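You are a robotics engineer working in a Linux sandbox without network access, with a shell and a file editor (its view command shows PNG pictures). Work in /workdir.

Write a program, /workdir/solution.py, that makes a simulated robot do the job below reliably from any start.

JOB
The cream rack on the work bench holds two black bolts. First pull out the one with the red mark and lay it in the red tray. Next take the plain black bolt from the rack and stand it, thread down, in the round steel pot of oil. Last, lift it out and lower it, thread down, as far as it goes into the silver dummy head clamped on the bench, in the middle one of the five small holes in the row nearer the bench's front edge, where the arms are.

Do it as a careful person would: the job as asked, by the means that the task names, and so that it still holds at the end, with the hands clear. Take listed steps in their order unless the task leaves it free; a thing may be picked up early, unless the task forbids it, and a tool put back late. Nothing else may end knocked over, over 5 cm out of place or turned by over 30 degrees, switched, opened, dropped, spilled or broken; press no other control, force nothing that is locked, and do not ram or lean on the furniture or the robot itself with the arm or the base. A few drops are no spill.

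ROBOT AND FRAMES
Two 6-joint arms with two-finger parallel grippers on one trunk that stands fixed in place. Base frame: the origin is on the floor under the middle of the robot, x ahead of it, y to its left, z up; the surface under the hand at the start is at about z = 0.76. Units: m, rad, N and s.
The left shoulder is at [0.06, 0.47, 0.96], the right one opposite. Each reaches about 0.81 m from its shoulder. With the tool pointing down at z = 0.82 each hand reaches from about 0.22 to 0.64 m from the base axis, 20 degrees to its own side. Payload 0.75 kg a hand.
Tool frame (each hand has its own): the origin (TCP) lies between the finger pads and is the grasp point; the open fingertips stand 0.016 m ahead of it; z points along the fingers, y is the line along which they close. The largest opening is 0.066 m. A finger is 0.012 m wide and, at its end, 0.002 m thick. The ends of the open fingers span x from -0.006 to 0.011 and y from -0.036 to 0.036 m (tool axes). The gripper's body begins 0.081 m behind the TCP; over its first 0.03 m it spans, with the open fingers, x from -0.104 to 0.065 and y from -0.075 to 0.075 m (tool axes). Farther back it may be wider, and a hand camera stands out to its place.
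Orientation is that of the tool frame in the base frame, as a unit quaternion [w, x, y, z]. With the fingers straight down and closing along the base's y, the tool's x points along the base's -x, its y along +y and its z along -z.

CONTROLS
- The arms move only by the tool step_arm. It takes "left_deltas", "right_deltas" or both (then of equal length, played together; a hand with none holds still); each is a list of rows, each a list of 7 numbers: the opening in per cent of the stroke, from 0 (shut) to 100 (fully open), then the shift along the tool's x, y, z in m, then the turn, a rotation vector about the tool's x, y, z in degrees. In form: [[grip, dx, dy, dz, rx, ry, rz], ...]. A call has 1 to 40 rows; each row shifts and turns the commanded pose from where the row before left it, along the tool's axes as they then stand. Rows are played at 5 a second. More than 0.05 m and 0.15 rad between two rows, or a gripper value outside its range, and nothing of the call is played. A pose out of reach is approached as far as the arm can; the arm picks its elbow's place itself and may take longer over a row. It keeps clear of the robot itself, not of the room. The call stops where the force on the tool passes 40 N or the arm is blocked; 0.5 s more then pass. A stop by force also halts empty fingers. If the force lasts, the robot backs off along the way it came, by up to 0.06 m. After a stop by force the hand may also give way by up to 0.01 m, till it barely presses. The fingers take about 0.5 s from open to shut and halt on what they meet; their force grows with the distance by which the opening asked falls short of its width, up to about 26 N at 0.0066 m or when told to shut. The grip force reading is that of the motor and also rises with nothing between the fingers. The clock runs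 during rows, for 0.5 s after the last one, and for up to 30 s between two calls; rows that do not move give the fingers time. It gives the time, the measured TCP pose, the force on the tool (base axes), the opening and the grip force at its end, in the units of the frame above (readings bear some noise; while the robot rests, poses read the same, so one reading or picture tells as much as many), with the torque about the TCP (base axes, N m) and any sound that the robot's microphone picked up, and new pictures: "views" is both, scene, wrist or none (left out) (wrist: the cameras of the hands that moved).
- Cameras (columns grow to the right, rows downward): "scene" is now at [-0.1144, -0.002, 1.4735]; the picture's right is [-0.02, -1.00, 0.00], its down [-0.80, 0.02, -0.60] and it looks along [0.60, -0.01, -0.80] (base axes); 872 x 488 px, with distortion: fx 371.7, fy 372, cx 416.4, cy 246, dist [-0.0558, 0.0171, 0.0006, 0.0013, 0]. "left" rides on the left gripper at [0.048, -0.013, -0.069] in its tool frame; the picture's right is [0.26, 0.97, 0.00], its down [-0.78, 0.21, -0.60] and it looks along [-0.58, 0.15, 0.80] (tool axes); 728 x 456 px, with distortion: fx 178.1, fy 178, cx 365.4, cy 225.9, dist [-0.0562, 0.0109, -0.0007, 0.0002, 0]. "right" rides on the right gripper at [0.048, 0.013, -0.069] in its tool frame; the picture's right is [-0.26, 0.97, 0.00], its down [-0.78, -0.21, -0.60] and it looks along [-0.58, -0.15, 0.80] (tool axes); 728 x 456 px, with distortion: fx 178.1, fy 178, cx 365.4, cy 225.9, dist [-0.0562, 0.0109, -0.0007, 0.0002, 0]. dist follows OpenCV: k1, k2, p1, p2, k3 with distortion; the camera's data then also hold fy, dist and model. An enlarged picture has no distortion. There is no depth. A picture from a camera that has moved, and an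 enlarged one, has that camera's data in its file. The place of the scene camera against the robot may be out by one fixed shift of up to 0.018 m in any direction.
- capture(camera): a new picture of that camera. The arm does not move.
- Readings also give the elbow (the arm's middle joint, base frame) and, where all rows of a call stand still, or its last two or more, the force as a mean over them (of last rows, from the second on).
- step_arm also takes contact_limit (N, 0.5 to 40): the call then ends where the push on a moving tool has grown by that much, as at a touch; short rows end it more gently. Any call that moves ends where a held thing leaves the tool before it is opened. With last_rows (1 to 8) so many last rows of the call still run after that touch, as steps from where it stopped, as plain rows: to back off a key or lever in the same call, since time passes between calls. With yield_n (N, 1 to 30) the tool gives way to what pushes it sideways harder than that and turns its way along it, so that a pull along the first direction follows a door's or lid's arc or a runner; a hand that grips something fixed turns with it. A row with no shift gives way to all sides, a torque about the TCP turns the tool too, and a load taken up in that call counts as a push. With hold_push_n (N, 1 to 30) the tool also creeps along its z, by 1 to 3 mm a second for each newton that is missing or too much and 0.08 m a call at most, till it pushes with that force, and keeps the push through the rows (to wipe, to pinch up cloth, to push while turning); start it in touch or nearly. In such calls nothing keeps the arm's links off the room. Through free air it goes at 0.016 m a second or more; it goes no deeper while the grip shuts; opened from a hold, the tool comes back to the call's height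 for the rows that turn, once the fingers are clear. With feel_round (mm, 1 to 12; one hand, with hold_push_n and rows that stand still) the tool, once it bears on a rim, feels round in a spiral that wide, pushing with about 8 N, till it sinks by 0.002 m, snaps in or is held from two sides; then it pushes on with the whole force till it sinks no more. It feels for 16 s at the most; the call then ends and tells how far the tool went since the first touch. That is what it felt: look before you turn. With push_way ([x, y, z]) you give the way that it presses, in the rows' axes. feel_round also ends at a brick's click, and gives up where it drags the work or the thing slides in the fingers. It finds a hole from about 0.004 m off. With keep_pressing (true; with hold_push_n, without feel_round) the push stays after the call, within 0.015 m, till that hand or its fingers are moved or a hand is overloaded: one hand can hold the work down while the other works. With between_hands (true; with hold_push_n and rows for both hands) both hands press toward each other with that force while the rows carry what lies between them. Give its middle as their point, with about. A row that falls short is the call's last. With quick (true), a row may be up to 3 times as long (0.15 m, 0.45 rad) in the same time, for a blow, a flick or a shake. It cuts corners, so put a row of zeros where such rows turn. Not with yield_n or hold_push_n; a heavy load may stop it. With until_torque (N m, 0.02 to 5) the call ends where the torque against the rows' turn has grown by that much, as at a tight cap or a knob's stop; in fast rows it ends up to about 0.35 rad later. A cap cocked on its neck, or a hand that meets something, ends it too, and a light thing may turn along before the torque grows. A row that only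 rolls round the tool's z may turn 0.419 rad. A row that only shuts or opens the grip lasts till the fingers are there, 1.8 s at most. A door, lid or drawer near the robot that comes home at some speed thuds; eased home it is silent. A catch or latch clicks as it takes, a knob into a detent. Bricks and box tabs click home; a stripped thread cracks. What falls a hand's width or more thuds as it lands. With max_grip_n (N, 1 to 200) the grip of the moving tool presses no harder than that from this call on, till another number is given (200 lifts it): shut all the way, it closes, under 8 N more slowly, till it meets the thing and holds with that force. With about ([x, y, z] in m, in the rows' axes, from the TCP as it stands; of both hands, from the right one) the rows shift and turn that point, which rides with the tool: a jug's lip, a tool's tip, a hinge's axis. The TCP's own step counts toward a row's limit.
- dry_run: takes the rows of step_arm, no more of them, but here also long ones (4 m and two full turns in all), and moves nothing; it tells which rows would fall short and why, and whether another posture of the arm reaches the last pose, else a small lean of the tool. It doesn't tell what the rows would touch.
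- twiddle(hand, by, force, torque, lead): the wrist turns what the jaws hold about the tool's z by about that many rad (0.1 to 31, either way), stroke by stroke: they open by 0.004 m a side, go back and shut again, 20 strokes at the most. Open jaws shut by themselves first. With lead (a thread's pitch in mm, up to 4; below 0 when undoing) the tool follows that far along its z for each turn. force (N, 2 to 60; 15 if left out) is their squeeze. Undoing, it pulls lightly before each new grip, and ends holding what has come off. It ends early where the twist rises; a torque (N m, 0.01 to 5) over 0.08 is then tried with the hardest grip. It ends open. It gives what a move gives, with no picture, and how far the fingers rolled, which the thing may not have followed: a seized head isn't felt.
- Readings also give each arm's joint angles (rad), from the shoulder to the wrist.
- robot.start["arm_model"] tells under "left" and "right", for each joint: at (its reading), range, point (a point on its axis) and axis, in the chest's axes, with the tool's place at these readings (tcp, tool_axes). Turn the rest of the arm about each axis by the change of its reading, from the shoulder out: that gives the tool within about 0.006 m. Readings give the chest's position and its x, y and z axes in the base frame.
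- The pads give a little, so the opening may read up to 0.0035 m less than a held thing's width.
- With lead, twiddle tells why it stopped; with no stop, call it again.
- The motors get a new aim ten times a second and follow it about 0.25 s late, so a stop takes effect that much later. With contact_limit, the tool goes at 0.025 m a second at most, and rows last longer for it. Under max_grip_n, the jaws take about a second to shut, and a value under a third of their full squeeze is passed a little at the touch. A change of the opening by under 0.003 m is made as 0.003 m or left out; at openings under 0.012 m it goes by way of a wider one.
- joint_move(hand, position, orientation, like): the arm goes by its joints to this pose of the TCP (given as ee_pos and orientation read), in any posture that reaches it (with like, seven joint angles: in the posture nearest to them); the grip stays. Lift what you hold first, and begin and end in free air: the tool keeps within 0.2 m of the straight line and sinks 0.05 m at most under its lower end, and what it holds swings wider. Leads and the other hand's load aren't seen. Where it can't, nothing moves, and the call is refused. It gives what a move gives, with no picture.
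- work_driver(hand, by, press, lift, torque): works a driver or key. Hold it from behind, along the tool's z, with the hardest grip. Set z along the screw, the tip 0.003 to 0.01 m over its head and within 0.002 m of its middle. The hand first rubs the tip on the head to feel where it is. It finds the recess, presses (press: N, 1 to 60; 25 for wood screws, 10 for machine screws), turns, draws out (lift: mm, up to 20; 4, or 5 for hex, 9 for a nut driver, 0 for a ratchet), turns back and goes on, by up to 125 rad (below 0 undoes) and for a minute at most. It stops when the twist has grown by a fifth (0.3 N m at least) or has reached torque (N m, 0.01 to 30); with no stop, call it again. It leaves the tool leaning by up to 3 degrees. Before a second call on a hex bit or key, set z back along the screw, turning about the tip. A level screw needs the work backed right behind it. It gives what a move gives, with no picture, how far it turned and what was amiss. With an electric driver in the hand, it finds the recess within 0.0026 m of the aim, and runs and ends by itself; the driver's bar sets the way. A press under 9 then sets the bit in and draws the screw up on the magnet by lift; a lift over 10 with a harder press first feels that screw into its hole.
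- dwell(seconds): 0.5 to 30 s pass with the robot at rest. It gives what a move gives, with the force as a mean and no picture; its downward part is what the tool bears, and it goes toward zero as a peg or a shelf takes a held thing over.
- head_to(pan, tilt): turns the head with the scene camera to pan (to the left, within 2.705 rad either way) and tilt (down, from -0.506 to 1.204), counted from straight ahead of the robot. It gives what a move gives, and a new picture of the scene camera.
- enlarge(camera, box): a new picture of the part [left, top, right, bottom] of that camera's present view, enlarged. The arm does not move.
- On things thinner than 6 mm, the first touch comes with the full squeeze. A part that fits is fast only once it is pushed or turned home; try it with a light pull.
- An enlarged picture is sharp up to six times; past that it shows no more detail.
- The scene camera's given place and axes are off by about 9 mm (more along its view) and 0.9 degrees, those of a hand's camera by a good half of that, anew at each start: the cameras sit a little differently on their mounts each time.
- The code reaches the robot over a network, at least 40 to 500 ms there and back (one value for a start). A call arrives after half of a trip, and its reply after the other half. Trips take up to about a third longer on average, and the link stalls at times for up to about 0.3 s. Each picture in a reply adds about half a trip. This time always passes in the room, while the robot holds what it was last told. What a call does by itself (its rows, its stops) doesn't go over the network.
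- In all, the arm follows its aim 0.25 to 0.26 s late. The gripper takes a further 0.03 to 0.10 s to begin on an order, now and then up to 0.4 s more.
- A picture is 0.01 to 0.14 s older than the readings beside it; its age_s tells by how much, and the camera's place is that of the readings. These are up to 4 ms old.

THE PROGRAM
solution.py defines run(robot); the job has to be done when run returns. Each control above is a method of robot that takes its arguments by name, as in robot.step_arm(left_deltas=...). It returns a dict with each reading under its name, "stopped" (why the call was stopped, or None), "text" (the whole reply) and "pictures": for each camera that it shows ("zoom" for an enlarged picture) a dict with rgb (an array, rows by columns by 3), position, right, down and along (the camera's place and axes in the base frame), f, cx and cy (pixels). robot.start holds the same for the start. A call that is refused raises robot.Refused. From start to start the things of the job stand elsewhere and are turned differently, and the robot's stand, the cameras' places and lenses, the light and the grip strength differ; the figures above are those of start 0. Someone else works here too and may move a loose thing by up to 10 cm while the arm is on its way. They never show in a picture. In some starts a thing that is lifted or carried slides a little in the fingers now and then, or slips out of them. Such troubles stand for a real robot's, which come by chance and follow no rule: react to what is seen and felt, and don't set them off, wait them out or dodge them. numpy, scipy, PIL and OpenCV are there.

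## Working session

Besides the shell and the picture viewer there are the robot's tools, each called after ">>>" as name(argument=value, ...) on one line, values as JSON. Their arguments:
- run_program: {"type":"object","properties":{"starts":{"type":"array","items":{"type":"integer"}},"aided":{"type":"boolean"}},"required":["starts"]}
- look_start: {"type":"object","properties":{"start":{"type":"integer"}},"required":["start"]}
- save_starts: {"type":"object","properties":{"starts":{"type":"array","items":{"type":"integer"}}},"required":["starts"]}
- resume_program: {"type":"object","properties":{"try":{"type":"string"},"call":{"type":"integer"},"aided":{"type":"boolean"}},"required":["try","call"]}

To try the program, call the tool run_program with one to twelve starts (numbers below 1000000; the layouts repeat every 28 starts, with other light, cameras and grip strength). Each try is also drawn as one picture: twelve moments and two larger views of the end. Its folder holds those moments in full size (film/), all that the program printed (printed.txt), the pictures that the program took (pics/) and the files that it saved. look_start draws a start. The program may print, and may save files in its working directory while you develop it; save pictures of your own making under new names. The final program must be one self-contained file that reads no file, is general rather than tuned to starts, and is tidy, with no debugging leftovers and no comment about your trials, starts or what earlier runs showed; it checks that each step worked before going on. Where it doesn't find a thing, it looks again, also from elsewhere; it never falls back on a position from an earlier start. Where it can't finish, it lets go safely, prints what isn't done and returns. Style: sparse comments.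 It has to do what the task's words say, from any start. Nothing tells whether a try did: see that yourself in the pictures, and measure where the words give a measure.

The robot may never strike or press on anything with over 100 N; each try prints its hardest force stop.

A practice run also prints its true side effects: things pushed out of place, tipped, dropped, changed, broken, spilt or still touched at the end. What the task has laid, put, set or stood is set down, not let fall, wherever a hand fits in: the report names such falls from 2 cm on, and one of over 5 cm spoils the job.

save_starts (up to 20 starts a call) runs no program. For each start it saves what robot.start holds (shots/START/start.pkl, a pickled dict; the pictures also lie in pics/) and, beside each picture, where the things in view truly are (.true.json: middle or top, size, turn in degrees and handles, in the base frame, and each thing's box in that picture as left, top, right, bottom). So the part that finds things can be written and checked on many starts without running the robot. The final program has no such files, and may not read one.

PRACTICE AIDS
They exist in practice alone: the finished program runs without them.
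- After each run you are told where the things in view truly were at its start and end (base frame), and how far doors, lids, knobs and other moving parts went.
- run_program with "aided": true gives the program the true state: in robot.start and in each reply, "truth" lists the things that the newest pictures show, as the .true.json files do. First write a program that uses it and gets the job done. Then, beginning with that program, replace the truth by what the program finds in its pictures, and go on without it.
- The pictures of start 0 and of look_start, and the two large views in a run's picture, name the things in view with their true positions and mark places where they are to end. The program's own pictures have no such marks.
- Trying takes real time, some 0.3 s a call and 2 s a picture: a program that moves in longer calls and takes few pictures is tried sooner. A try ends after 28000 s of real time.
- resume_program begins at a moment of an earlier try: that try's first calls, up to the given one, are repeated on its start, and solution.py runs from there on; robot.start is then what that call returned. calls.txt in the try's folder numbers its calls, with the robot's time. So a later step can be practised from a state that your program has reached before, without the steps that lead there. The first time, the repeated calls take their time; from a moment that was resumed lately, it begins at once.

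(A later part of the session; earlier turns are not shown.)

```bash
cd /workdir; ls; ls src dev runs | head -100; wc -l src/*.py
```

```text
dev
pics
runs
shots
solution.py
src
start0
tmp
dev:
__pycache__
base.py
core.py
core_old.py
drop.sh
e1.py
e2.py
e3.py
e4.py
e5.py
e6.py
ed.py
go.sh
mk.sh
mont.py
pnp.py
post.py
tracing.py
wrap.py

runs:
003_start0
004_start0
004_start28
005_start0
006_start6
007_start6
008_start0
009_start0
010_start0
011_start0
012_start0
013_start0
014_start0
015_start0
016_start0
017_start0
018_start0
019_start0
020_start0
021_start1
021_start2
021_start3
021_start4
022_start2
022_start5
022_start6
022_start7
023_start10
023_start11
023_start12
023_start13
023_start8
023_start9
024_start10
024_start14
024_start15
024_start16
024_start17
024_start9
025_start10
026_start10
027_start10
028_start18
028_start19
028_start20
028_start21
029_start18
029_start21
029_start22
029_start23
029_start24
029_start25

src:
a_kin.py
b_cal.py
b_see.py
c_arm.py
d_cell.py
e_plan.py
f_job.py
g_run.py
  241 src/a_kin.py
  330 src/b_cal.py
  235 src/b_see.py
  137 src/c_arm.py
  166 src/d_cell.py
  146 src/e_plan.py
  499 src/f_job.py
   15 src/g_run.py
 1769 total
```

```bash
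cd /workdir; cat src/f_job.py src/g_run.py
```

```text
# ---------------------------------------------------------------- handling bolts

class Handler(Cell):
    """Finds, picks up, hands over and carries bolts."""

    # Cost, height over the tip, slant, and how far ahead of the TCP the bolt is.
    GRIPS = [(cost, grip_of(height, slant * DEG, ahead)) for cost, height, slant, ahead in (
        (0, 0.064, 30, 0.003), (0, 0.08, 30, 0.002), (0, 0.095, 35, 0.002), (0, 0.103, 35, 0.002), (0, 0.108, 35, 0.004),
        (0.5, 0.066, 45, 0.002), (0.5, 0.085, 50, 0.002), (0.5, 0.1, 50, 0.004))]
    TIP_GRIPS = [(cost + 2 * (height < 0.05), grip_of(height, slant * DEG, 0.012))
                 for height in (0.035, 0.06, 0.085, 0.11) for cost, slant in ((0, 30), (1, 10), (8, -15), (8, -40))]
    HANDOVER_COST = 5.0
    # Spreads for measure_bolt.
    HELD = (0.003, 0.0008, 0.006, 6 * DEG, 0.6 * DEG)
    RESTING = (0.002, 0.002, 0.0006, 1.5 * DEG, 1.5 * DEG)
    ROLLED = (0.001, 0.025, 0.006, DEG, 12 * DEG)
    STOOD = (0.003, 0.003, 0.0006, 3 * DEG, 3 * DEG)
    SUNK = (0.0005, 0.0005, 0.01, 0.5 * DEG, 0.5 * DEG)
    ADRIFT = (0.008, 0.008, 0.008, 8 * DEG, 8 * DEG)

    def screened(self, view, spare):
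        dark = [part for bolt in self.bolts.values() if bolt is not spare for part in bolt.boxes()]
        if spare.lost:  # the fence beyond the bench's end looks like bolts
            dark.append(box(self.cal.place('rack'), (-1, -2, BENCH - RACK_TOP - 0.01), (1, -0.19, BENCH - RACK_TOP)))
        return view.screen(self.furniture(0), dark)

    def sight_of(self, point):
        return self.aimed('scene').eye, point

    def outlooks(self, points, margin=0.03):
        """Ever new views of the points: as things stand, with the arms aside, and from the hands."""
        yield self.look('scene', points, margin)
        for arm in self.arms.values():
            self.park(arm)
        for pan in (0.3, -0.3, 0.0):
            self.turn_head(pan, 0.85)
            yield self.look('scene', points, margin)
        yield from self.hand_views(points, 0.26, margin)

    def hand_views(self, points, distance, margin):
        """Views of the points from each free hand, the nearer one first."""
        point = np.reshape(points, (-1, 3)).mean(0)
        for arm in sorted(self.arms.values(), key=lambda arm: np.linalg.norm(SHOULDER[arm.hand] - point)):
            boxes = self.obstacles(arm.hand)
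            poses = [backed(pointing(point, bearing(arm.hand, point), pitch * DEG), distance + more)
                     for more in (0, 0.05, 0.1) for pitch in (80, 65, 50)]
            q = next((q for T in poses for q in postures(arm.hand, T) if strain(q) < 2
                      and clearance(arm_points(arm.hand, links(arm.hand, q), STROKE), boxes) > 0.04), None)
            if not arm.held and q is not None:
                arm.grip(STROKE)
                self.travel(arm, q)
                self.call('dwell', seconds=0.5)
                view = self.look(arm.hand, points, margin)
                self.park(arm)
                yield view

    def search(self, bolt):
        """Find a bolt that has fallen or been moved."""
        last = np.clip(bolt.ends.mean(0), (0.3, -0.45, BENCH), (0.7, 0.55, BENCH + 0.03))
        self.turn_head(0.0, 0.85)
        for points, views, fit in self.leads(bolt, last):
            views.append(self.screened(self.look('scene', points, 0.06), bolt))
            for view in self.hand_views(points, 0.17, 0.05):
                views.append(self.screened(view, bolt))
                pose = fit(views)
                if pose is not None:
                    bolt.rest, bolt.lost = settled(pose, view.eye, self.furniture(0)), False
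                    return
        raise Trouble(f'the {bolt.name} bolt is not in sight')

    def leads(self, bolt, last):
        """Places where a lost bolt may be, each with the views so far and the way to fit it to them."""
        if np.linalg.norm(last[:2] - self.pot[:2, 3]) < 0.08:
            yield apply(self.pot, lattice((-0.04, -0.04, 0), (0.04, 0.04, 0.02), 1)), [], lambda views: fit_leaning(views, self.pot)
        boxes = self.furniture(0)
        places = sorted(lattice((0.33, -0.3, BENCH), (0.6, 0.3, BENCH), 0.31), key=lambda p: np.linalg.norm(p - last))
        scene = (self.look('scene', p, 0.22).keep_changes(self.bare_bench) for p in (last, None))
        hands = (view for p in (last, *places) for view in itertools.islice(self.hand_views(p, 0.24, 0.22), 1))
        for view in itertools.chain(scene, hands):
            rough = spot_bolt(self.screened(view, bolt), boxes)
            if rough is not None:
                ends = apply(rough, BOLT_ENDS)
                yield ends, [view] * (view.camera != 'scene'), lambda views: triangulate_bolt(views, view.eye, ends, boxes)

    def views_of(self, bolt, *hands):
        self.call('dwell', seconds=0.5)
        if bolt.holder:
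            bolt.holder.check_load()
        return [self.screened(self.look(camera, bolt.ends, 0.035), bolt) for camera in ('scene', *hands)]

    def measure(self, bolt, views, spread=RESTING):
        """Correct what is known of the bolt's pose. Tells whether the views show it."""
        pose = measure_bolt(views, bolt.pose, self.HELD if bolt.holder else spread)
        if pose is not None and bolt.holder:
            bolt.in_hand = inverse(bolt.holder.tool) @ pose
        elif pose is not None:
            bolt.rest = settled(pose, views[-1].eye, self.furniture(0))
        return pose is not None

    def sighted(self, bolt, spread=RESTING, *hands):
        """Measure a resting bolt, with more views while its place is hidden. If it is not there, it is lost."""
        views, more = self.views_of(bolt, *hands), self.outlooks(bolt.ends)
        while not self.measure(bolt, views, spread):
            hidden = sum(view.sees(apply(bolt.pose, np.outer(STATIONS, UP))).sum() for view in views) < 32
            view = next(more, None) if hidden else None
            if view is None:
                bolt.lost, bolt.snug = True, False
                return False
            views.append(self.screened(view, bolt))
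        return True

    def rated_grips(self, bolt, goal, grips):
        """For each hand the grips, each with the cost of getting from it to the goal."""
        boxes = self.obstacles(None, bolt)
        direct = {hand: [best_stance(hand, [grip], goal, boxes) for grip in grips] for hand in HANDS}

        def cost_by_handover(hand, grip):
            onward = [s.cost for s in direct[OTHER[hand]] if s and abs(grip_height(s.in_hand) - grip_height(grip)) > 0.042]
            return self.HANDOVER_COST + min(onward, default=4 * self.HANDOVER_COST + 50 * min(0, 0.025 - abs(grip_height(grip) - 0.088)))

        return {hand: [(min(stance.cost if stance else np.inf, cost + cost_by_handover(hand, grip)), grip)
                       for (cost, grip), stance in zip(grips, direct[hand])] for hand in HANDS}

    def way_out(self, bolt):
        """The shift that frees a resting bolt: upwards, and away from what its lower end leans against."""
        axis, lower = bolt.pose[:3, 2], min(bolt.ends, key=lambda end: end[2])
        on_head = (np.abs(apply(inverse(self.cal.place('head')), lower)[:2]) < (0.1, 0.23)).all()
        return (UP + 0.5 * axis[2] * axis * [1, 1, 0]) * max((HEAD_TOP if on_head else RACK_TOP) + 0.028 - lower[2], 0.03)

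    def seize(self, bolt, stance):
        """Look at the bolt from close by, bring the fingers round it and shut them."""
        arm = self.arms[stance.hand]
        arm.grip(stance.opening)
        self.go(arm, backed(stance.tool), stance.q)
        expected = bolt.pose
        if not self.measure(bolt, self.views_of(bolt, arm.hand), self.RESTING if bolt.snug else self.ADRIFT):
            bolt.lost, bolt.snug = not bolt.holder, False
            raise Trouble(f'the {bolt.name} bolt is not where it was')
        T = refit(stance.tool, stance.in_hand, bolt.pose)
        if np.linalg.norm(gap(stance.tool, T) * [1, 1, 1, 0.1, 0.1, 0.1]) > 0.012:
            raise Trouble(f'the {bolt.name} bolt has moved by {np.linalg.norm(gap(expected, bolt.pose)[:3]):.3f} m')
        for tolerance in (0.002, 0.003, 0.004):
            if arm.ease(backed(T, 0.04), backed(T, 0.03)) or arm.glide(T):
                raise Trouble(f'the {arm.hand} hand was stopped before the {bolt.name} bolt')
            if np.linalg.norm(gap(T, arm.tool)[:3] * [1, 1, 0.7]) < tolerance:
                break
            arm.glide(backed(T, 0.04))
        else:
            raise Trouble(f'the {arm.hand} hand does not get to the {bolt.name} bolt')
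        self.clamp(bolt, arm)

    def clamp(self, bolt, arm):
        pose = bolt.pose
        arm.grip(0)
        if not 0.006 < arm.width < 0.0125:
            self.withdraw(arm)
            raise Trouble(f'the {arm.hand} hand did not close on the shank of the {bolt.name} bolt')
        if bolt.holder:
            self.release(bolt)
        tip, axis = (inverse(arm.tool) @ pose)[:3, [3, 2]].T
        bolt.in_hand = frame(tip * [1, 0, 1], turn([0, np.arctan2(axis[0], axis[2]), 0]))
        bolt.holder, arm.held = arm, bolt
        bolt.snug = bolt.set_down = False

    def release(self, bolt, opening=OPENING):
        arm = bolt.holder
        bolt.let_go()
        bolt.set_down = True
        arm.grip(opening)

    def withdraw(self, arm, opening=OPENING):
        if arm.opening < opening:
            arm.grip(opening)
        arm.glide(backed(arm.tool))

    def pick_up(self, bolt, goal):
        """Take a resting bolt: well within the fingers if there is room, else by their tips, which may brush its floor."""
        for grips, opening, brush in ((self.GRIPS, OPENING, 0), (self.TIP_GRIPS, 0.02, 0.002), (self.TIP_GRIPS, 0.017, 0.005)):
            source = Goal([(0, bolt.pose)], self.way_out(bolt), opening, self.sight_of(bolt.ends.mean(0)))
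            boxes = [(shifted(T, -brush * UP), half) for T, half in self.obstacles(None, bolt)]
            stances = [best_stance(hand, rated, source, boxes) for hand, rated in self.rated_grips(bolt, goal, grips).items()]
            stance = min(filter(None, stances), key=lambda s: s.cost, default=None)
            if stance:
                break
        else:
            raise Trouble(f'no hand can get at the {bolt.name} bolt')
        self.park(self.arms[OTHER[stance.hand]])
        self.seize(bolt, stance)
        if bolt.holder.glide(shifted(bolt.holder.tool, source.lift), step=0.008):
            raise Trouble(f'the {bolt.name} bolt does not come free')

    def hand_over(self, bolt, goal):
        giver, taker = bolt.holder, self.arms[OTHER[bolt.holder.hand]]
        across = flat(np.sign(SHOULDER[taker.hand][1]) * 80 * DEG)
        grips = [(cost, grip) for cost, grip in self.rated_grips(bolt, goal, self.GRIPS)[taker.hand]
                 if abs(grip_height(grip) - grip_height(bolt.in_hand)) > 0.03]
        boxes, plans = self.obstacles(None, bolt), []
        for x, y in ((0.38, 0), (0.36, 0.06), (0.36, -0.06)):
            place = [(0, frame((x, y, POT_RIM + 0.06)))]
            offer = best_stance(giver.hand, [(0, bolt.in_hand)], Goal(place, 0 * UP, taste=lambda T: -30 * unit(T[:3, 2] * [1, 1, 0]) @ across), boxes)
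            giver_boxes = offer and arm_boxes(giver.hand, links(giver.hand, offer.q), giver.width)
            take = offer and best_stance(taker.hand, grips, Goal(place, 0 * UP), boxes + giver_boxes)
            if take:
                plans.append((offer.cost + take.cost, offer, take))
        if not plans:
            return self.set_aside(bolt)
        _, offer, take = min(plans, key=lambda plan: plan[0])
        self.park(taker)
        self.go(giver, offer.tool, offer.q)
        self.check_hold(bolt)
        self.seize(bolt, take._replace(tool=refit(take.tool, take.in_hand, bolt.pose)))
        self.withdraw(giver)
        self.park(giver)

    def set_aside(self, bolt):
        """Lay the held bolt on a free part of the bench."""
        arm, boxes = bolt.holder, self.obstacles(None, bolt)
        spots = [lying(p, flat(way * DEG)) for p in lattice((0.29, -0.35, BENCH), (0.37, 0.35, BENCH), 0.1) for way in range(0, 360, 60)]
        rooms = [clearance(apply(T, BOLT_POINTS), boxes[1:]) for T in spots]
        poses = [(100 * max(0.05 - room, 0), shifted(T, 0.006 * UP)) for T, room in zip(spots, rooms) if room > 0.02]
        stance = best_stance(arm.hand, [(0, bolt.in_hand)], Goal(poses, 0.05 * UP, 0.018), boxes)
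        if stance is None:
            raise Trouble(f'there is no place to lay the {bolt.name} bolt aside')
        self.park(self.arms[OTHER[arm.hand]])
        self.go(arm, shifted(stance.tool, 0.05 * UP), stance.q)
        self.lower(bolt, stance.tool)

    def check_hold(self, bolt):
        views = self.views_of(bolt, bolt.holder.hand)
        if not self.measure(bolt, views):
            raise Trouble(f'the {bolt.name} bolt does not show in the {bolt.holder.hand} hand')
        return views

    def carry(self, bolt, goal_now, look_again):
        """Bring the bolt over its goal, and see both from there. Gives the tool's pose at the goal."""
        for _ in range(10):
            goal = goal_now()
            if not bolt.holder:
                self.pick_up(bolt, goal)
            arm = bolt.holder
            stance = best_stance(arm.hand, [(0, bolt.in_hand)], goal, self.obstacles(None, bolt))
            if stance is None:
                self.hand_over(bolt, goal)
                continue
            self.park(self.arms[OTHER[arm.hand]])
            self.go(arm, shifted(stance.tool, goal.lift), stance.q)
            self.check_hold(bolt)
            look_again()
            planned = stance.tool @ stance.in_hand
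            pose = min((pose for _, pose in goal_now().poses), key=lambda p: np.linalg.norm(p[:3, 3] - planned[:3, 3]))
            T = refit(stance.tool, bolt.in_hand, pose)
            if np.linalg.norm(gap(stance.tool, T) * [1, 1, 1, 0.1, 0.1, 0.1]) < 0.008:
                return T
        raise Trouble(f'the {bolt.name} bolt cannot be brought to its place')

    def steady(self, bolt, T, tolerance):
        """Bring the held bolt down to where it is with the tool at T, its ends within the tolerance."""
        arm = bolt.holder
        ends = apply(bolt.in_hand, [(0, 0, 0), 0.07 * UP])
        for _ in range(6):
            if arm.ease(T, shifted(T, -0.012 * UP)):
                raise Trouble(f'the {arm.hand} arm was stopped')
            miss = apply(arm.tool, ends) - apply(T, ends)
            if np.linalg.norm(miss * [1, 1, 0.3], axis=1).max() < tolerance:
                break

    def lower(self, bolt, T):
        """Lay the bolt down with the tool at T, and leave it."""
        arm = bolt.holder
        self.steady(bolt, shifted(T, 0.04 * UP), 0.0025)
        if arm.glide(T, step=0.008) or np.linalg.norm(arm.tool[:3, 3] - T[:3, 3]) > 0.006:
            raise Trouble(f'the {bolt.name} bolt does not go down to its place')
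        self.release(bolt, 0.018)
        self.withdraw(arm, 0.018)
        arm.glide(shifted(arm.tool, 0.04 * UP))


# ---------------------------------------------------------------- the job

class Job(Handler):

    ATTEMPTS = 10

    def prepare(self):
        for arm in self.arms.values():
            arm.anchor(arm.q)
            self.park(arm)
        self.cal, self.bolts = Calibration(), {}
        self.survey()
        for arm in self.arms.values():
            self.calibrate(arm)
            self.park(arm)
        self.bare_bench = self.turn_head(0.0, 0.85)
        self.find_bolts()
        self.find('tray')
        self.find('pot')

    def find_bolts(self):
        """Find the two bolts in the rack and tell them apart by the red band on one head."""
        holes = apply(self.cal.place('rack'), HOLES['rack'][:, :3])
        tips = holes + (RACK_FLOOR - RACK_TOP) * UP
        for view in self.outlooks(np.vstack([holes, tips + BOLT_LENGTH * UP])):
            self.learn(view)
            found = []
            for _ in range(2):
                view.screen(self.fixtures(), [part for bolt in found for part in bolt.boxes()])
                evidence, sight = bolt_evidence(view, tips, np.tile(UP, (len(tips), 1)), 0.002)
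                best = np.argmax(evidence - 0.25 * sight)
                if evidence[best] > max(0.4 * sight[best], 3):
                    found.append(Bolt('', frame(tips[best])))
            redness = [band_redness(view, bolt.pose) for bolt in found]
            if len(found) == 2 and max(redness) > 0.3 > min(redness):
                for bolt, red in zip(found, redness):
                    bolt.name, bolt.snug = 'red-marked' if red > 0.3 else 'plain', True
                    self.bolts[bolt.name] = bolt
                return
        raise Trouble('the rack does not show one red-marked and one plain bolt')

    def find(self, name):
        """Find the tray or the pot: first where it was last seen, then anywhere on the bench."""
        last, finder = getattr(self, name), {'tray': find_tray, 'pot': find_pot}[name]
        views = self.outlooks([(x, y, BENCH) for x in (0.2, 0.55) for y in (-0.4, 0.45)])
        if last is not None:
            views = itertools.chain([self.look('scene', last[:3, 3] - 0.02 * UP, 0.14)], views)
        for view in views:
            found = finder(view.screen(self.fixtures(), [part for bolt in self.bolts.values() for part in bolt.boxes()]))
            if found is not None:
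                return setattr(self, name, found)
        raise Trouble(f'the {name} is not in sight')

    def tray_goal(self):
        poses = [(abs(swerve) / 30 + 150 * (rise - 0.007),
                  self.tray @ frame((TRAY_FLOOR - TRAY_RIM + rise) * UP, turn((swerve + end) * DEG * UP))
                  @ frame((-0.073, 0, 0), turn([0, 84 * DEG, 0])))
                 for swerve in (-15, 0, 15) for end in (0, 180) for rise in (0.007, 0.013)]
        return Goal(poses, 0.05 * UP, 0.018, self.sight_of(self.tray[:3, 3]))

    def pot_goal(self):
        return Goal([(0, frame((*self.pot[:2, 3], POT_FLOOR)))], 0.09 * UP, sight=self.sight_of(self.pot[:3, 3]))

    def hole(self):
        """The frame at the mouth of the middle hole in the head's front row."""
        head = self.cal.place('head')
        middles = [head @ frame((x, y, 0)) for x, y, _, radius in HOLES['head'] if y == 0 and radius < 0.01]
        return min(middles, key=lambda T: T[0, 3])

    def hole_goal(self):
        hole = self.hole()
        eye, mouth = self.sight_of(hole[:3, 3])
        view = unit((mouth - eye) * [1, 1, 0])
        poses = [(cost, hole @ frame(-depth * UP)) for cost, depth in ((0, 0.088), (2, 0.084))]
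        return Goal(poses, 0.115 * UP, sight=(eye, mouth), taste=lambda T: 4 * (1 - abs(T[:3, 1] @ view)))

    def lay_in_tray(self):
        bolt = self.bolts['red-marked']
        T = self.carry(bolt, self.tray_goal, lambda: self.find('tray'))
        arm = bolt.holder
        self.lower(bolt, T)
        self.find('tray')
        way = self.tray[:3, 0] * np.sign(self.tray[:3, 0] @ bolt.pose[:3, 2])
        bolt.rest = lying(self.tray[:3, 3] + (TRAY_FLOOR - TRAY_RIM) * UP, way)
        self.confirm(bolt, self.in_tray, self.ROLLED, arm.hand)

    def in_tray(self, bolt):
        ends = apply(inverse(self.tray), bolt.ends)
        return (np.abs(ends[:, :2]) < TRAY_HALF + 0.003).all() and (ends[:, 2] < -0.015).all()

    def confirm(self, bolt, test, spread, *hands):
        """See that the released bolt is where it should be."""
        if not self.sighted(bolt, spread, *hands):
            raise Trouble(f'the {bolt.name} bolt does not show where it was let go')
        if not test(bolt):
            raise Trouble(f'the {bolt.name} bolt did not stay in its place')

    def stand_in_pot(self):
        bolt = self.bolts['plain']
        T = self.carry(bolt, self.pot_goal, lambda: self.find('pot'))
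        arm, upright = bolt.holder, frame((*self.pot[:2, 3], POT_FLOOR))
        if arm.glide(shifted(T, 0.025 * UP), step=0.008):
            raise Trouble('the plain bolt does not go down into the pot')
        for _ in range(4):
            self.steady(bolt, shifted(T, 0.012 * UP), 0.0012)
            self.check_hold(bolt)
            T = refit(T, bolt.in_hand, upright)
            if bolt.lean < 1.2 * DEG:
                break
        if arm.glide(T, step=0.003, free=False) or bolt.pose[2, 3] > POT_FLOOR + 0.005:
            raise Trouble("the plain bolt does not reach the pot's floor")
        self.release(bolt, 0.0125)  # so narrow that the fingers catch the head if it tips
        bolt.rest = frame((*bolt.pose[:2, 3], POT_FLOOR))
        self.call('dwell', seconds=1)
        if self.measure(bolt, self.views_of(bolt, arm.hand), self.STOOD) and bolt.lean > 3 * DEG:
            self.clamp(bolt, arm)
            raise Trouble('the plain bolt does not stand by itself')
        self.withdraw(arm)
        self.find('pot')
        self.confirm(bolt, self.in_pot, self.STOOD, arm.hand)
        bolt.snug = True

    def in_pot(self, bolt):
        tip = bolt.pose[:3, 3]
        return np.linalg.norm(tip[:2] - self.pot[:2, 3]) < POT_RADIUS + 0.005 and tip[2] < POT_FLOOR + 0.01

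    def set_in_head(self):
        bolt = self.bolts['plain']
        T = self.carry(bolt, self.hole_goal, lambda: None)
        arm = bolt.holder

        def at(depth):
            return refit(T, bolt.in_hand, self.hole() @ frame(-depth * UP))

        def tip():
            return apply(inverse(self.hole()), bolt.pose[:3, 3])

        for _ in range(8):
            self.steady(bolt, at(-0.008), 0.0009)
            views = self.views_of(bolt, arm.hand)
            for view in views:
                self.learn(view)
            if not self.measure(bolt, views):
                raise Trouble('the plain bolt does not show over the hole')
            if np.linalg.norm(tip()[:2]) < 0.0012 and tip()[2] > 0.002:
                if not arm.glide(at(0.008), step=0.003, free=False) and tip()[2] < -0.004:
                    break
                arm.glide(at(-0.015))
        else:
            raise Trouble('the plain bolt does not find the hole')
        room = clearance(arm_points(arm.hand, (None, np.eye(4), at(0.08)), OPENING)[:-len(FOREARM_POINTS)], self.fixtures())
        depth = min(0.08 + room - 0.002, HOLE_DEPTH)
        for stage in (0.04, 0.07, depth):
            if arm.glide(at(stage), step=0.005, free=False) or tip()[2] > 0.007 - stage:
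                raise Trouble('the plain bolt sticks in the hole')
        self.release(bolt)
        self.call('dwell', seconds=1)
        self.withdraw(arm, 0.036)
        bolt.rest = self.hole() @ frame(-HOLE_DEPTH * UP)
        self.park(arm)
        self.confirm(bolt, self.in_hole, self.SUNK)

    def in_hole(self, bolt):
        top = apply(inverse(self.hole()), bolt.ends[1])
        return np.linalg.norm(top[:2]) < 0.005 and top[2] < BOLT_LENGTH - HOLE_DEPTH + 0.004

    def clear_hands(self):
        """Get both hands into free air, and the empty ones out of the way."""
        for arm in sorted(self.arms.values(), key=lambda arm: arm.held is not None):
            with contextlib.suppress(Trouble):
                if arm.held and arm.held.ends[:, 2].min() < HEAD_TOP + 0.01:
                    arm.glide(shifted(arm.tool, self.way_out(arm.held)), step=0.008)
                elif not arm.held and clearance(arm.points(), self.obstacles(arm.hand)) < 0.015:
                    self.withdraw(arm)
            if not arm.held:
                self.park(arm)

    def recover(self):
        """Take stock after a mishap."""
        self.clear_hands()
        self.find('tray')
        self.find('pot')
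        for bolt in self.bolts.values():
            if not bolt.holder and not bolt.lost:
                self.sighted(bolt)
        for bolt in self.bolts.values():
            if bolt.lost:
                self.search(bolt)

    def give_up(self):
        """Let go of what is held: on a free part of the bench, or else lowered where it is."""
        self.persist(self.clear_hands)
        for arm in self.arms.values():
            with contextlib.suppress(Trouble):
                if arm.held:
                    self.set_aside(arm.held)
            with contextlib.suppress(Trouble):
                while arm.held:
                    room = clearance(np.vstack([arm.points(), apply(arm.held.pose, BOLT_POINTS)]), self.furniture(0))
                    height = arm.tool[2, 3]
                    if room < 0.004 or arm.glide(shifted(arm.tool, -room * UP), step=0.008) or arm.tool[2, 3] > height - 0.001:
                        break
            if arm.held:
                self.release(arm.held, 0.018)
        self.persist(self.clear_hands)

    def persist(self, step, name=None, in_place=None, fresh=True):
        """Try the step till it has worked. A bolt that fell into its place is left there only in the end."""
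        for attempt in range(self.ATTEMPTS):
            try:
                if name and (attempt or not fresh):
                    self.recover()
                    bolt = self.bolts[name]
                    if not bolt.holder and in_place(bolt) and (bolt.set_down or attempt > 3):
                        return True
                step()
                return True
            except (Trouble, self.robot.Refused) as trouble:
                print(f'Trouble: {trouble}')
        return False


def run(robot):
    job = Job(robot)
    tray, head = (job.lay_in_tray, 'red-marked', job.in_tray), (job.set_in_head, 'plain', job.in_hole)
    steps = {'finding the things on the bench': (job.prepare,),
             'laying the red-marked bolt in the tray': tray,
             'standing the plain bolt in the oil': (job.stand_in_pot, 'plain', job.in_pot),
             'lowering the plain bolt into the dummy head': head,
             'seeing the red-marked bolt still in the tray': (*tray, False),
             'seeing the plain bolt still in the dummy head': (*head, False)}
    for count, step in enumerate(steps.values()):
        if not job.persist(*step):
            job.give_up()
            print('Not done:', '; '.join(list(steps)[count:]))
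            return
    print('Done')
```

```bash
cd /workdir; cat src/a_kin.py src/c_arm.py
```

```text
"""Put the red-marked bolt in the tray, oil the plain bolt and set it in the dummy head.

The arms and cameras are calibrated on the hole patterns of the head and the rack.
All places are in the frame that this gives: the base frame with the bench at BENCH.
"""
import contextlib
import functools
import itertools
from collections import namedtuple

import cv2
import numpy as np
from scipy.ndimage import map_coordinates
from scipy.optimize import least_squares
from scipy.spatial.transform import Rotation
from scipy.special import expit

UP = np.array([0.0, 0.0, 1.0])
DEG = np.pi / 180

# Sizes of the things, in m.
BENCH = 0.76
BENCH_MIDDLE, BENCH_HALF = np.array([0.5, 0.1, BENCH]), np.array([0.34, 0.7, 0.2])
HEAD_TOP, RACK_TOP = BENCH + 0.114, BENCH + 0.06
RACK_FLOOR = BENCH + 0.006
HOLE_DEPTH = 0.102
BOLT_LENGTH, SHANK_LENGTH, THREAD_LENGTH = 0.142, 0.129, 0.04
BOLT_ENDS = np.outer((0, BOLT_LENGTH), UP)
POT_RIM, POT_FLOOR, OIL_LEVEL, POT_RADIUS = BENCH + 0.06, BENCH + 0.004, BENCH + 0.008, 0.039
TRAY_RIM, TRAY_FLOOR, TRAY_HALF, TRAY_DRAFT = BENCH + 0.04, BENCH + 0.004, np.array([0.085, 0.055]), 0.04
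# Holes as x, y, z and radius, from the middle of the top face.
HOLES = {
    'head': np.array([(0, 0.096 * k, 0, 0.0265) for k in (-1.5, -0.5, 0.5, 1.5)]
                     + [(x, 0.096 * k, -0.001, 0.0057) for x in (-0.0477, 0.0477) for k in range(-2, 3)]),
    'rack': np.array([(0.05 * k, y, 0, 0.0063) for k in range(-2, 3) for y in (-0.022, 0.022)]),
}

# The robot. Joint angles are kept with the right arm's signs and without the fixed third joint.
HANDS = ('right', 'left')
OTHER = {'right': 'left', 'left': 'right'}
SHOULDER = {'right': np.array([0.06, -0.47, 0.96]), 'left': np.array([0.06, 0.47, 0.96])}
SIGN = {'right': np.ones(6), 'left': np.array([-1, 1, 1, -1, 1, -1.0])}
ELBOW_OFFSET, UPPER_ARM, FOREARM, HAND_LENGTH = 0.05955, 0.3, 0.3, 0.1998
LOWEST = np.array([-2.3, -1.75, 0.62, -2.99, -1.77, -2.99])
HIGHEST = np.array([2.3, 1.19, 3.05, 2.99, 2.14, 2.99])
STROKE = 0.066


class Trouble(Exception):
    """A step did not work."""


# ---------------------------------------------------------------- geometry

def unit(v):
    v = np.asarray(v, float)
    return v / np.linalg.norm(v, axis=-1, keepdims=True)


def turn(vector):
    return cv2.Rodrigues(np.array(vector, float))[0]


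def rotvec(R):
    return Rotation.from_matrix(R).as_rotvec()


def frame(p=(0, 0, 0), R=None):
    T = np.eye(4)
    T[:3, 3] = p
    if R is not None:
        T[:3, :3] = R
    return T


def inverse(T):
    return frame(-T[:3, :3].T @ T[:3, 3], T[:3, :3].T)


def apply(T, points):
    return np.asarray(points) @ T[:3, :3].T + T[:3, 3]


def nudge(six):
    return frame(six[:3], turn(six[3:]))


def gap(A, B):
    """Shift and turn from pose A to pose B, in A's axes."""
    D = inverse(A) @ B
    return np.r_[D[:3, 3], rotvec(D[:3, :3])]


def shifted(T, v):
    return frame(T[:3, 3] + v, T[:3, :3])


def between(A, B, part):
    return A @ nudge(gap(A, B) * part)


def flat(azimuth):
    azimuth = np.asarray(azimuth, float)
    return np.stack([np.cos(azimuth), np.sin(azimuth), 0 * azimuth], -1)


def bearing(hand, p):
    return np.arctan2(p[1] - SHOULDER[hand][1], p[0] - SHOULDER[hand][0])


def pointing(p, azimuth, pitch, roll=0.0):
    """Tool pose whose fingers point along the azimuth and down by the pitch."""
    return frame(p, turn(azimuth * UP) @ turn([0, np.pi / 2 + pitch, 0]) @ turn(roll * UP))


def along(p, axis):
    return pointing(p, np.arctan2(axis[1], axis[0]), -np.arcsin(axis[2]))


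def slopes(function, x, step=1e-5):
    y = function(x)
    return np.column_stack([(function(x + step * e) - y) / step for e in np.eye(len(x))])


# ---------------------------------------------------------------- kinematics

def links(hand, q, extra=(0, 0, 0)):
    """Frames of the upper arm (at the shoulder), the forearm (at the elbow) and the tool."""
    upper = frame(SHOULDER[hand], turn([0, 0, q[0]]) @ turn([0, q[1], 0]))
    fore = upper @ frame([ELBOW_OFFSET, 0, UPPER_ARM + extra[0]], turn([0, q[2], 0]))
    wrist = turn([0, 0, q[3]]) @ turn([0, q[4], 0]) @ turn([0, 0, q[5]])
    tool = fore @ frame((FOREARM + extra[1]) * UP + (HAND_LENGTH + extra[2]) * wrist[:, 2], wrist)
    return upper, fore, tool


def forward(hand, q):
    return links(hand, q)[2]


def gravity_load(hand, q):
    """Rough torque of the arm's own weight about each joint."""
    upper, fore, tool = links(hand, q)
    wrist = apply(fore, FOREARM * UP)
    masses = [(1, 0.8, apply(upper, 0.2 * UP)), (2, 0.8, apply(fore, 0.19 * UP)), (5, 0.75, apply(tool, -0.11 * UP))]
    axes = [UP, upper[:3, 1], upper[:3, 1], fore[:3, 2], fore[:3, :3] @ [-np.sin(q[3]), np.cos(q[3]), 0], tool[:3, 2]]
    pivots = [upper[:3, 3], upper[:3, 3], fore[:3, 3], wrist, wrist, wrist]
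    load = np.zeros(6)
    for j, (axis, pivot) in enumerate(zip(axes, pivots)):
        lever = sum(mass * (centre - pivot) for last, mass, centre in masses if last >= j)
        load[j] = 9.81 * (axis[1] * lever[0] - axis[0] * lever[1])
    return load


def postures(hand, T, margin=0.08):
    """The elbow-up joint angles, that far within the joints' ranges, that put the tool at T."""
    w = T[:3, 3] - HAND_LENGTH * T[:3, 2] - SHOULDER[hand]
    span, upper = np.linalg.norm(w), np.hypot(ELBOW_OFFSET, UPPER_ARM)
    if not 0.05 < span < upper + FOREARM:
        return []
    bend = np.arctan2(ELBOW_OFFSET, UPPER_ARM)
    shoulder = np.arccos(w[2] / span) - np.arccos((upper ** 2 + span ** 2 - FOREARM ** 2) / (2 * upper * span)) - bend
    elbow = np.arccos((span ** 2 - upper ** 2 - FOREARM ** 2) / (2 * upper * FOREARM)) + bend
    waist = np.arctan2(w[1], w[0])
    R = (turn([0, 0, waist]) @ turn([0, shoulder + elbow, 0])).T @ T[:3, :3]
    found = []
    for s in (1, -1):
        q = np.array([waist, shoulder, elbow, np.arctan2(s * R[1, 2], s * R[0, 2]),
                      s * np.arccos(np.clip(R[2, 2], -1, 1)), np.arctan2(s * R[2, 1], -s * R[2, 0])])
        if (q > LOWEST + margin).all() and (q < HIGHEST - margin).all():
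            found.append(q)
    return found


def posture_near(hand, T, q, margin=0.08):
    return min(postures(hand, T, margin), key=lambda c: np.abs(c - q).sum(), default=None)


# ---------------------------------------------------------------- clearance

def box(T, low, high):
    low, high = np.array(low, float), np.array(high, float)
    return T @ frame((low + high) / 2), (high - low) / 2


def lattice(low, high, spacing):
    counts = np.ceil((np.array(high) - low) / spacing).astype(int) + 1
    return np.array(list(itertools.product(*map(np.linspace, low, high, counts))))


# Sections through a finger: z, least x, greatest x, thickness.
FINGER = np.array([(17, -3, 8, 1), (5, -8, 10, 7), (-8, -13, 13, 13), (-21, -18, 16, 19), (-35, -23, 19, 25),
                   (-50, -29, 27, 28), (-61, -26, 25, 28), (-72, -22, 22, 28)]) / 1000
ARM_PARTS = (((-0.03, -0.035, 0.06), (0.09, 0.035, 0.33)), ((-0.035, -0.04, -0.03), (0.035, 0.04, 0.32)))
FOREARM_POINTS = lattice(*ARM_PARTS[1], 0.045)


def palm_parts(hand):
    side = 0.013 if hand == 'right' else -0.013
    return [((-0.026, -0.077, -0.102), (0.022, 0.077, -0.071)), ((-0.117, -0.03, -0.14), (-0.03, 0.03, -0.093)),
            ((0.022, side - 0.013, -0.09), (0.066, side + 0.013, -0.074)),
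            ((0.044, side - 0.013, -0.074), (0.056, side + 0.013, -0.066)), ((-0.04, -0.035, -0.2), (0.033, 0.035, -0.102))]


def hand_boxes(hand, T, width):
    parts = palm_parts(hand)
    sections = np.vstack([np.linspace(FINGER[0], FINGER[3], 8), FINGER[4:]])
    for pair in zip(sections, sections[1:]):
        (far, back, _, _), (near, _, front, thick) = np.min(pair, 0), np.max(pair, 0)
        parts += [((back, width / 2, far), (front, width / 2 + thick, near)),
                  ((back, -width / 2 - thick, far), (front, -width / 2, near))]
    return [box(T, *part) for part in parts]


def arm_boxes(hand, frames, width):
    return [box(T, *part) for T, part in zip(frames, ARM_PARTS)] + hand_boxes(hand, frames[2], width)


@functools.cache
def hand_points(hand, millimetres):
    half = millimetres / 2000
    fingers = [lattice((back, half, z), (front, half + thick, z), 0.015) for z, back, front, thick in FINGER]
    return np.vstack([*fingers, *(f * [1, -1, 1] for f in fingers), *(lattice(*part, 0.02) for part in palm_parts(hand))])


def arm_points(hand, frames, width):
    return np.vstack([apply(frames[2], hand_points(hand, round(1000 * width))), apply(frames[1], FOREARM_POINTS)])


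def clearance(points, boxes):
    """Least distance of the points from the boxes; below zero inside."""
    least = 1.0
    middle = points.mean(0)
    radius = np.linalg.norm(points - middle, axis=1).max()
    for T, half in boxes:
        if np.linalg.norm(np.maximum(np.abs((middle - T[:3, 3]) @ T[:3, :3]) - half, 0)) > radius + min(least, 0.05):
            continue
        d = np.abs((points - T[:3, 3]) @ T[:3, :3]) - half
        least = min(least, (np.linalg.norm(np.maximum(d, 0), axis=1) + np.minimum(d.max(1), 0)).min())
    return least


# ---------------------------------------------------------------- arms

class Arm:
    """One arm. Each joint is aimed past its goal by as much as it sticks and sags."""

    SAG = np.array([0, -0.21, -0.1, -0.5, -0.55, 0]) * DEG
    FRICTION = np.array([0.17, 0.45, 0.3, 0.32, 0.27, 0.3]) * DEG
    LOAD_FRICTION = np.array([0, 0.1, 0.06, 0, 0, 0]) * DEG

    def __init__(self, cell, hand):
        self.cell, self.hand = cell, hand
        self.read()
        self.aim = self.q.copy()
        self.opening = STROKE
        self.bias = np.zeros((2, 6))
        self.held = None

    def read(self):
        reply, hand = self.cell.reply, self.hand
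        q = np.delete(reply[hand + '_joint angles'], 2) * SIGN[hand]
        w, x, y, z = reply[hand + '_orientation']
        T = frame(reply[hand + '_ee_pos'], Rotation.from_quat([x, y, z, w]).as_matrix())
        weight = np.r_[[5.0] * 3, [0.5] * 3]
        J = slopes(lambda v: weight * gap(T, forward(hand, v)), q)
        self.q = q - np.linalg.solve(J.T @ J + np.eye(6), J.T @ (weight * gap(T, forward(hand, q))))
        self.width = reply[hand + '_width']
        self.force = np.array(reply[hand + '_contact_force'])

    @property
    def tool(self):
        return self.cell.cal.links(self.hand, self.q)[2]

    @property
    def slipped(self):
        return self.held is not None and self.width < 0.005

    def check_load(self):
        if self.slipped:
            bolt = self.held
            bolt.let_go()
            bolt.lost = True
            raise Trouble(f'the {bolt.name} bolt slipped out of the {self.hand} hand')

    def boxes(self):
        return arm_boxes(self.hand, self.cell.cal.links(self.hand, self.q), self.width)

    def points(self):
        return arm_points(self.hand, self.cell.cal.links(self.hand, self.q), self.width)

    def lag(self, q, way):
        load = gravity_load(self.hand, q)
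        return (self.SAG * load + way * (self.FRICTION + self.LOAD_FRICTION * np.abs(load))
                + self.bias[0] * (1 - way) / 2 + self.bias[1] * (1 + way) / 2)

    def learn_lag(self, way):
        miss = np.clip(0.7 * (self.aim - self.q - self.lag(self.q, way)), -0.5 * DEG, 0.5 * DEG)
        self.bias = np.clip(self.bias + miss * np.array([way < -0.9, way > 0.9]), -1.5 * DEG, 1.5 * DEG)

    def play(self, aims, rest=1, **options):
        """Play one row for each aim. Gives the reason for a stop, or None."""
        grip = float(np.clip(100 * self.opening / STROKE, 0, 100))
        poses = [forward(self.hand, q) for q in [self.aim, *aims]]
        rows = []
        for A, B in zip(poses, poses[1:]):
            step = gap(A, B)
            parts = int(max(np.linalg.norm(step[:3]) / 0.04, np.linalg.norm(step[3:]) / 0.12)) + 1
            for k in range(parts):
                step = gap(between(A, B, k / parts), between(A, B, (k + 1) / parts))
                rows.append([grip, *step[:3].tolist(), *(step[3:] / DEG).tolist()])
        rows += [[grip, 0, 0, 0, 0, 0, 0]] * rest
        for first in range(0, len(rows), 40):
            stop = self.cell.call('step_arm', views='none', **{self.hand + '_deltas': rows[first:first + 40]}, **options)
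            if stop or self.slipped:
                self.aim = self.q + self.lag(self.q, np.zeros(6))
                self.anchor(self.q)
                self.check_load()
                return stop
        if len(aims):
            self.aim = aims[-1]
        return None

    def anchor(self, q):
        """Command a near posture outright, which rows cannot do: their errors add up."""
        aim = q + self.lag(q, np.tanh((q - self.q) / (0.5 * DEG)))
        T = forward(self.hand, aim)
        x, y, z, w = Rotation.from_matrix(T[:3, :3]).as_quat().tolist()
        try:
            stop = self.cell.call('joint_move', hand=self.hand, position=T[:3, 3].tolist(), orientation=[w, x, y, z],
                                  like=np.insert(aim * SIGN[self.hand], 2, 0).tolist())
        except self.cell.robot.Refused:
            return
        self.aim = self.q + self.lag(self.q, np.zeros(6)) if stop else aim

    def follow(self, stops):
        """Go from posture to posture, easing off and on at each."""
        aims, start = [], self.q
        for stop in stops:
            way = np.tanh((stop - start) / (0.5 * DEG))
            count = int(np.abs((stop - start) * [1.6, 1.6, 1.3, 0.7, 1, 0.7]).max() / (4.5 * DEG)) + 2
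            part = np.arange(1, count + 1) / count
            aims += [q + self.lag(q, way) for q in start + np.outer(part - np.sin(2 * np.pi * part) / 10, stop - start)]
            start = stop
        return self.play(aims)

    def glide(self, T, step=0.012, free=True, **options):
        """Move the tool along a straight line to T."""
        start = self.tool
        way_to_go = gap(start, T)
        count = int(max(np.linalg.norm(way_to_go[:3]), 0.3 * np.linalg.norm(way_to_go[3:])) / step) + 1
        q, aims = self.q, []
        for k in range(1, count + 1):
            previous, q = q, self.cell.cal.joints_for(self.hand, between(start, T, k / count), q)
            way = np.tanh((q - previous) * count / (0.1 * DEG))
            aims.append(q + self.lag(q, way))
        stop = self.play(aims, **options)
        if free and not stop:
            self.learn_lag(way)
        return stop

    def ease(self, T, onward):
        """Come to T with each joint already going the way that leads on to the onward pose."""
        goal = self.cell.cal.joints_for(self.hand, T, self.q)
        ahead = self.cell.cal.joints_for(self.hand, onward, goal) - goal
        way = np.where(ahead < 0, -1.0, 1.0)
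        run_up = way * np.maximum(np.abs(ahead), 0.7 * DEG)
        aims = [goal - run_up + self.lag(goal, -way)] * 3
        aims += [goal - part * run_up + self.lag(goal, way) for part in (1, 0.75, 0.5, 0.25, 0)]
        stop = self.play(aims)
        if not stop:
            self.learn_lag(way)
        return stop

    def grip(self, opening, **options):
        self.opening = opening
        return self.play([], rest=3, **options)
```

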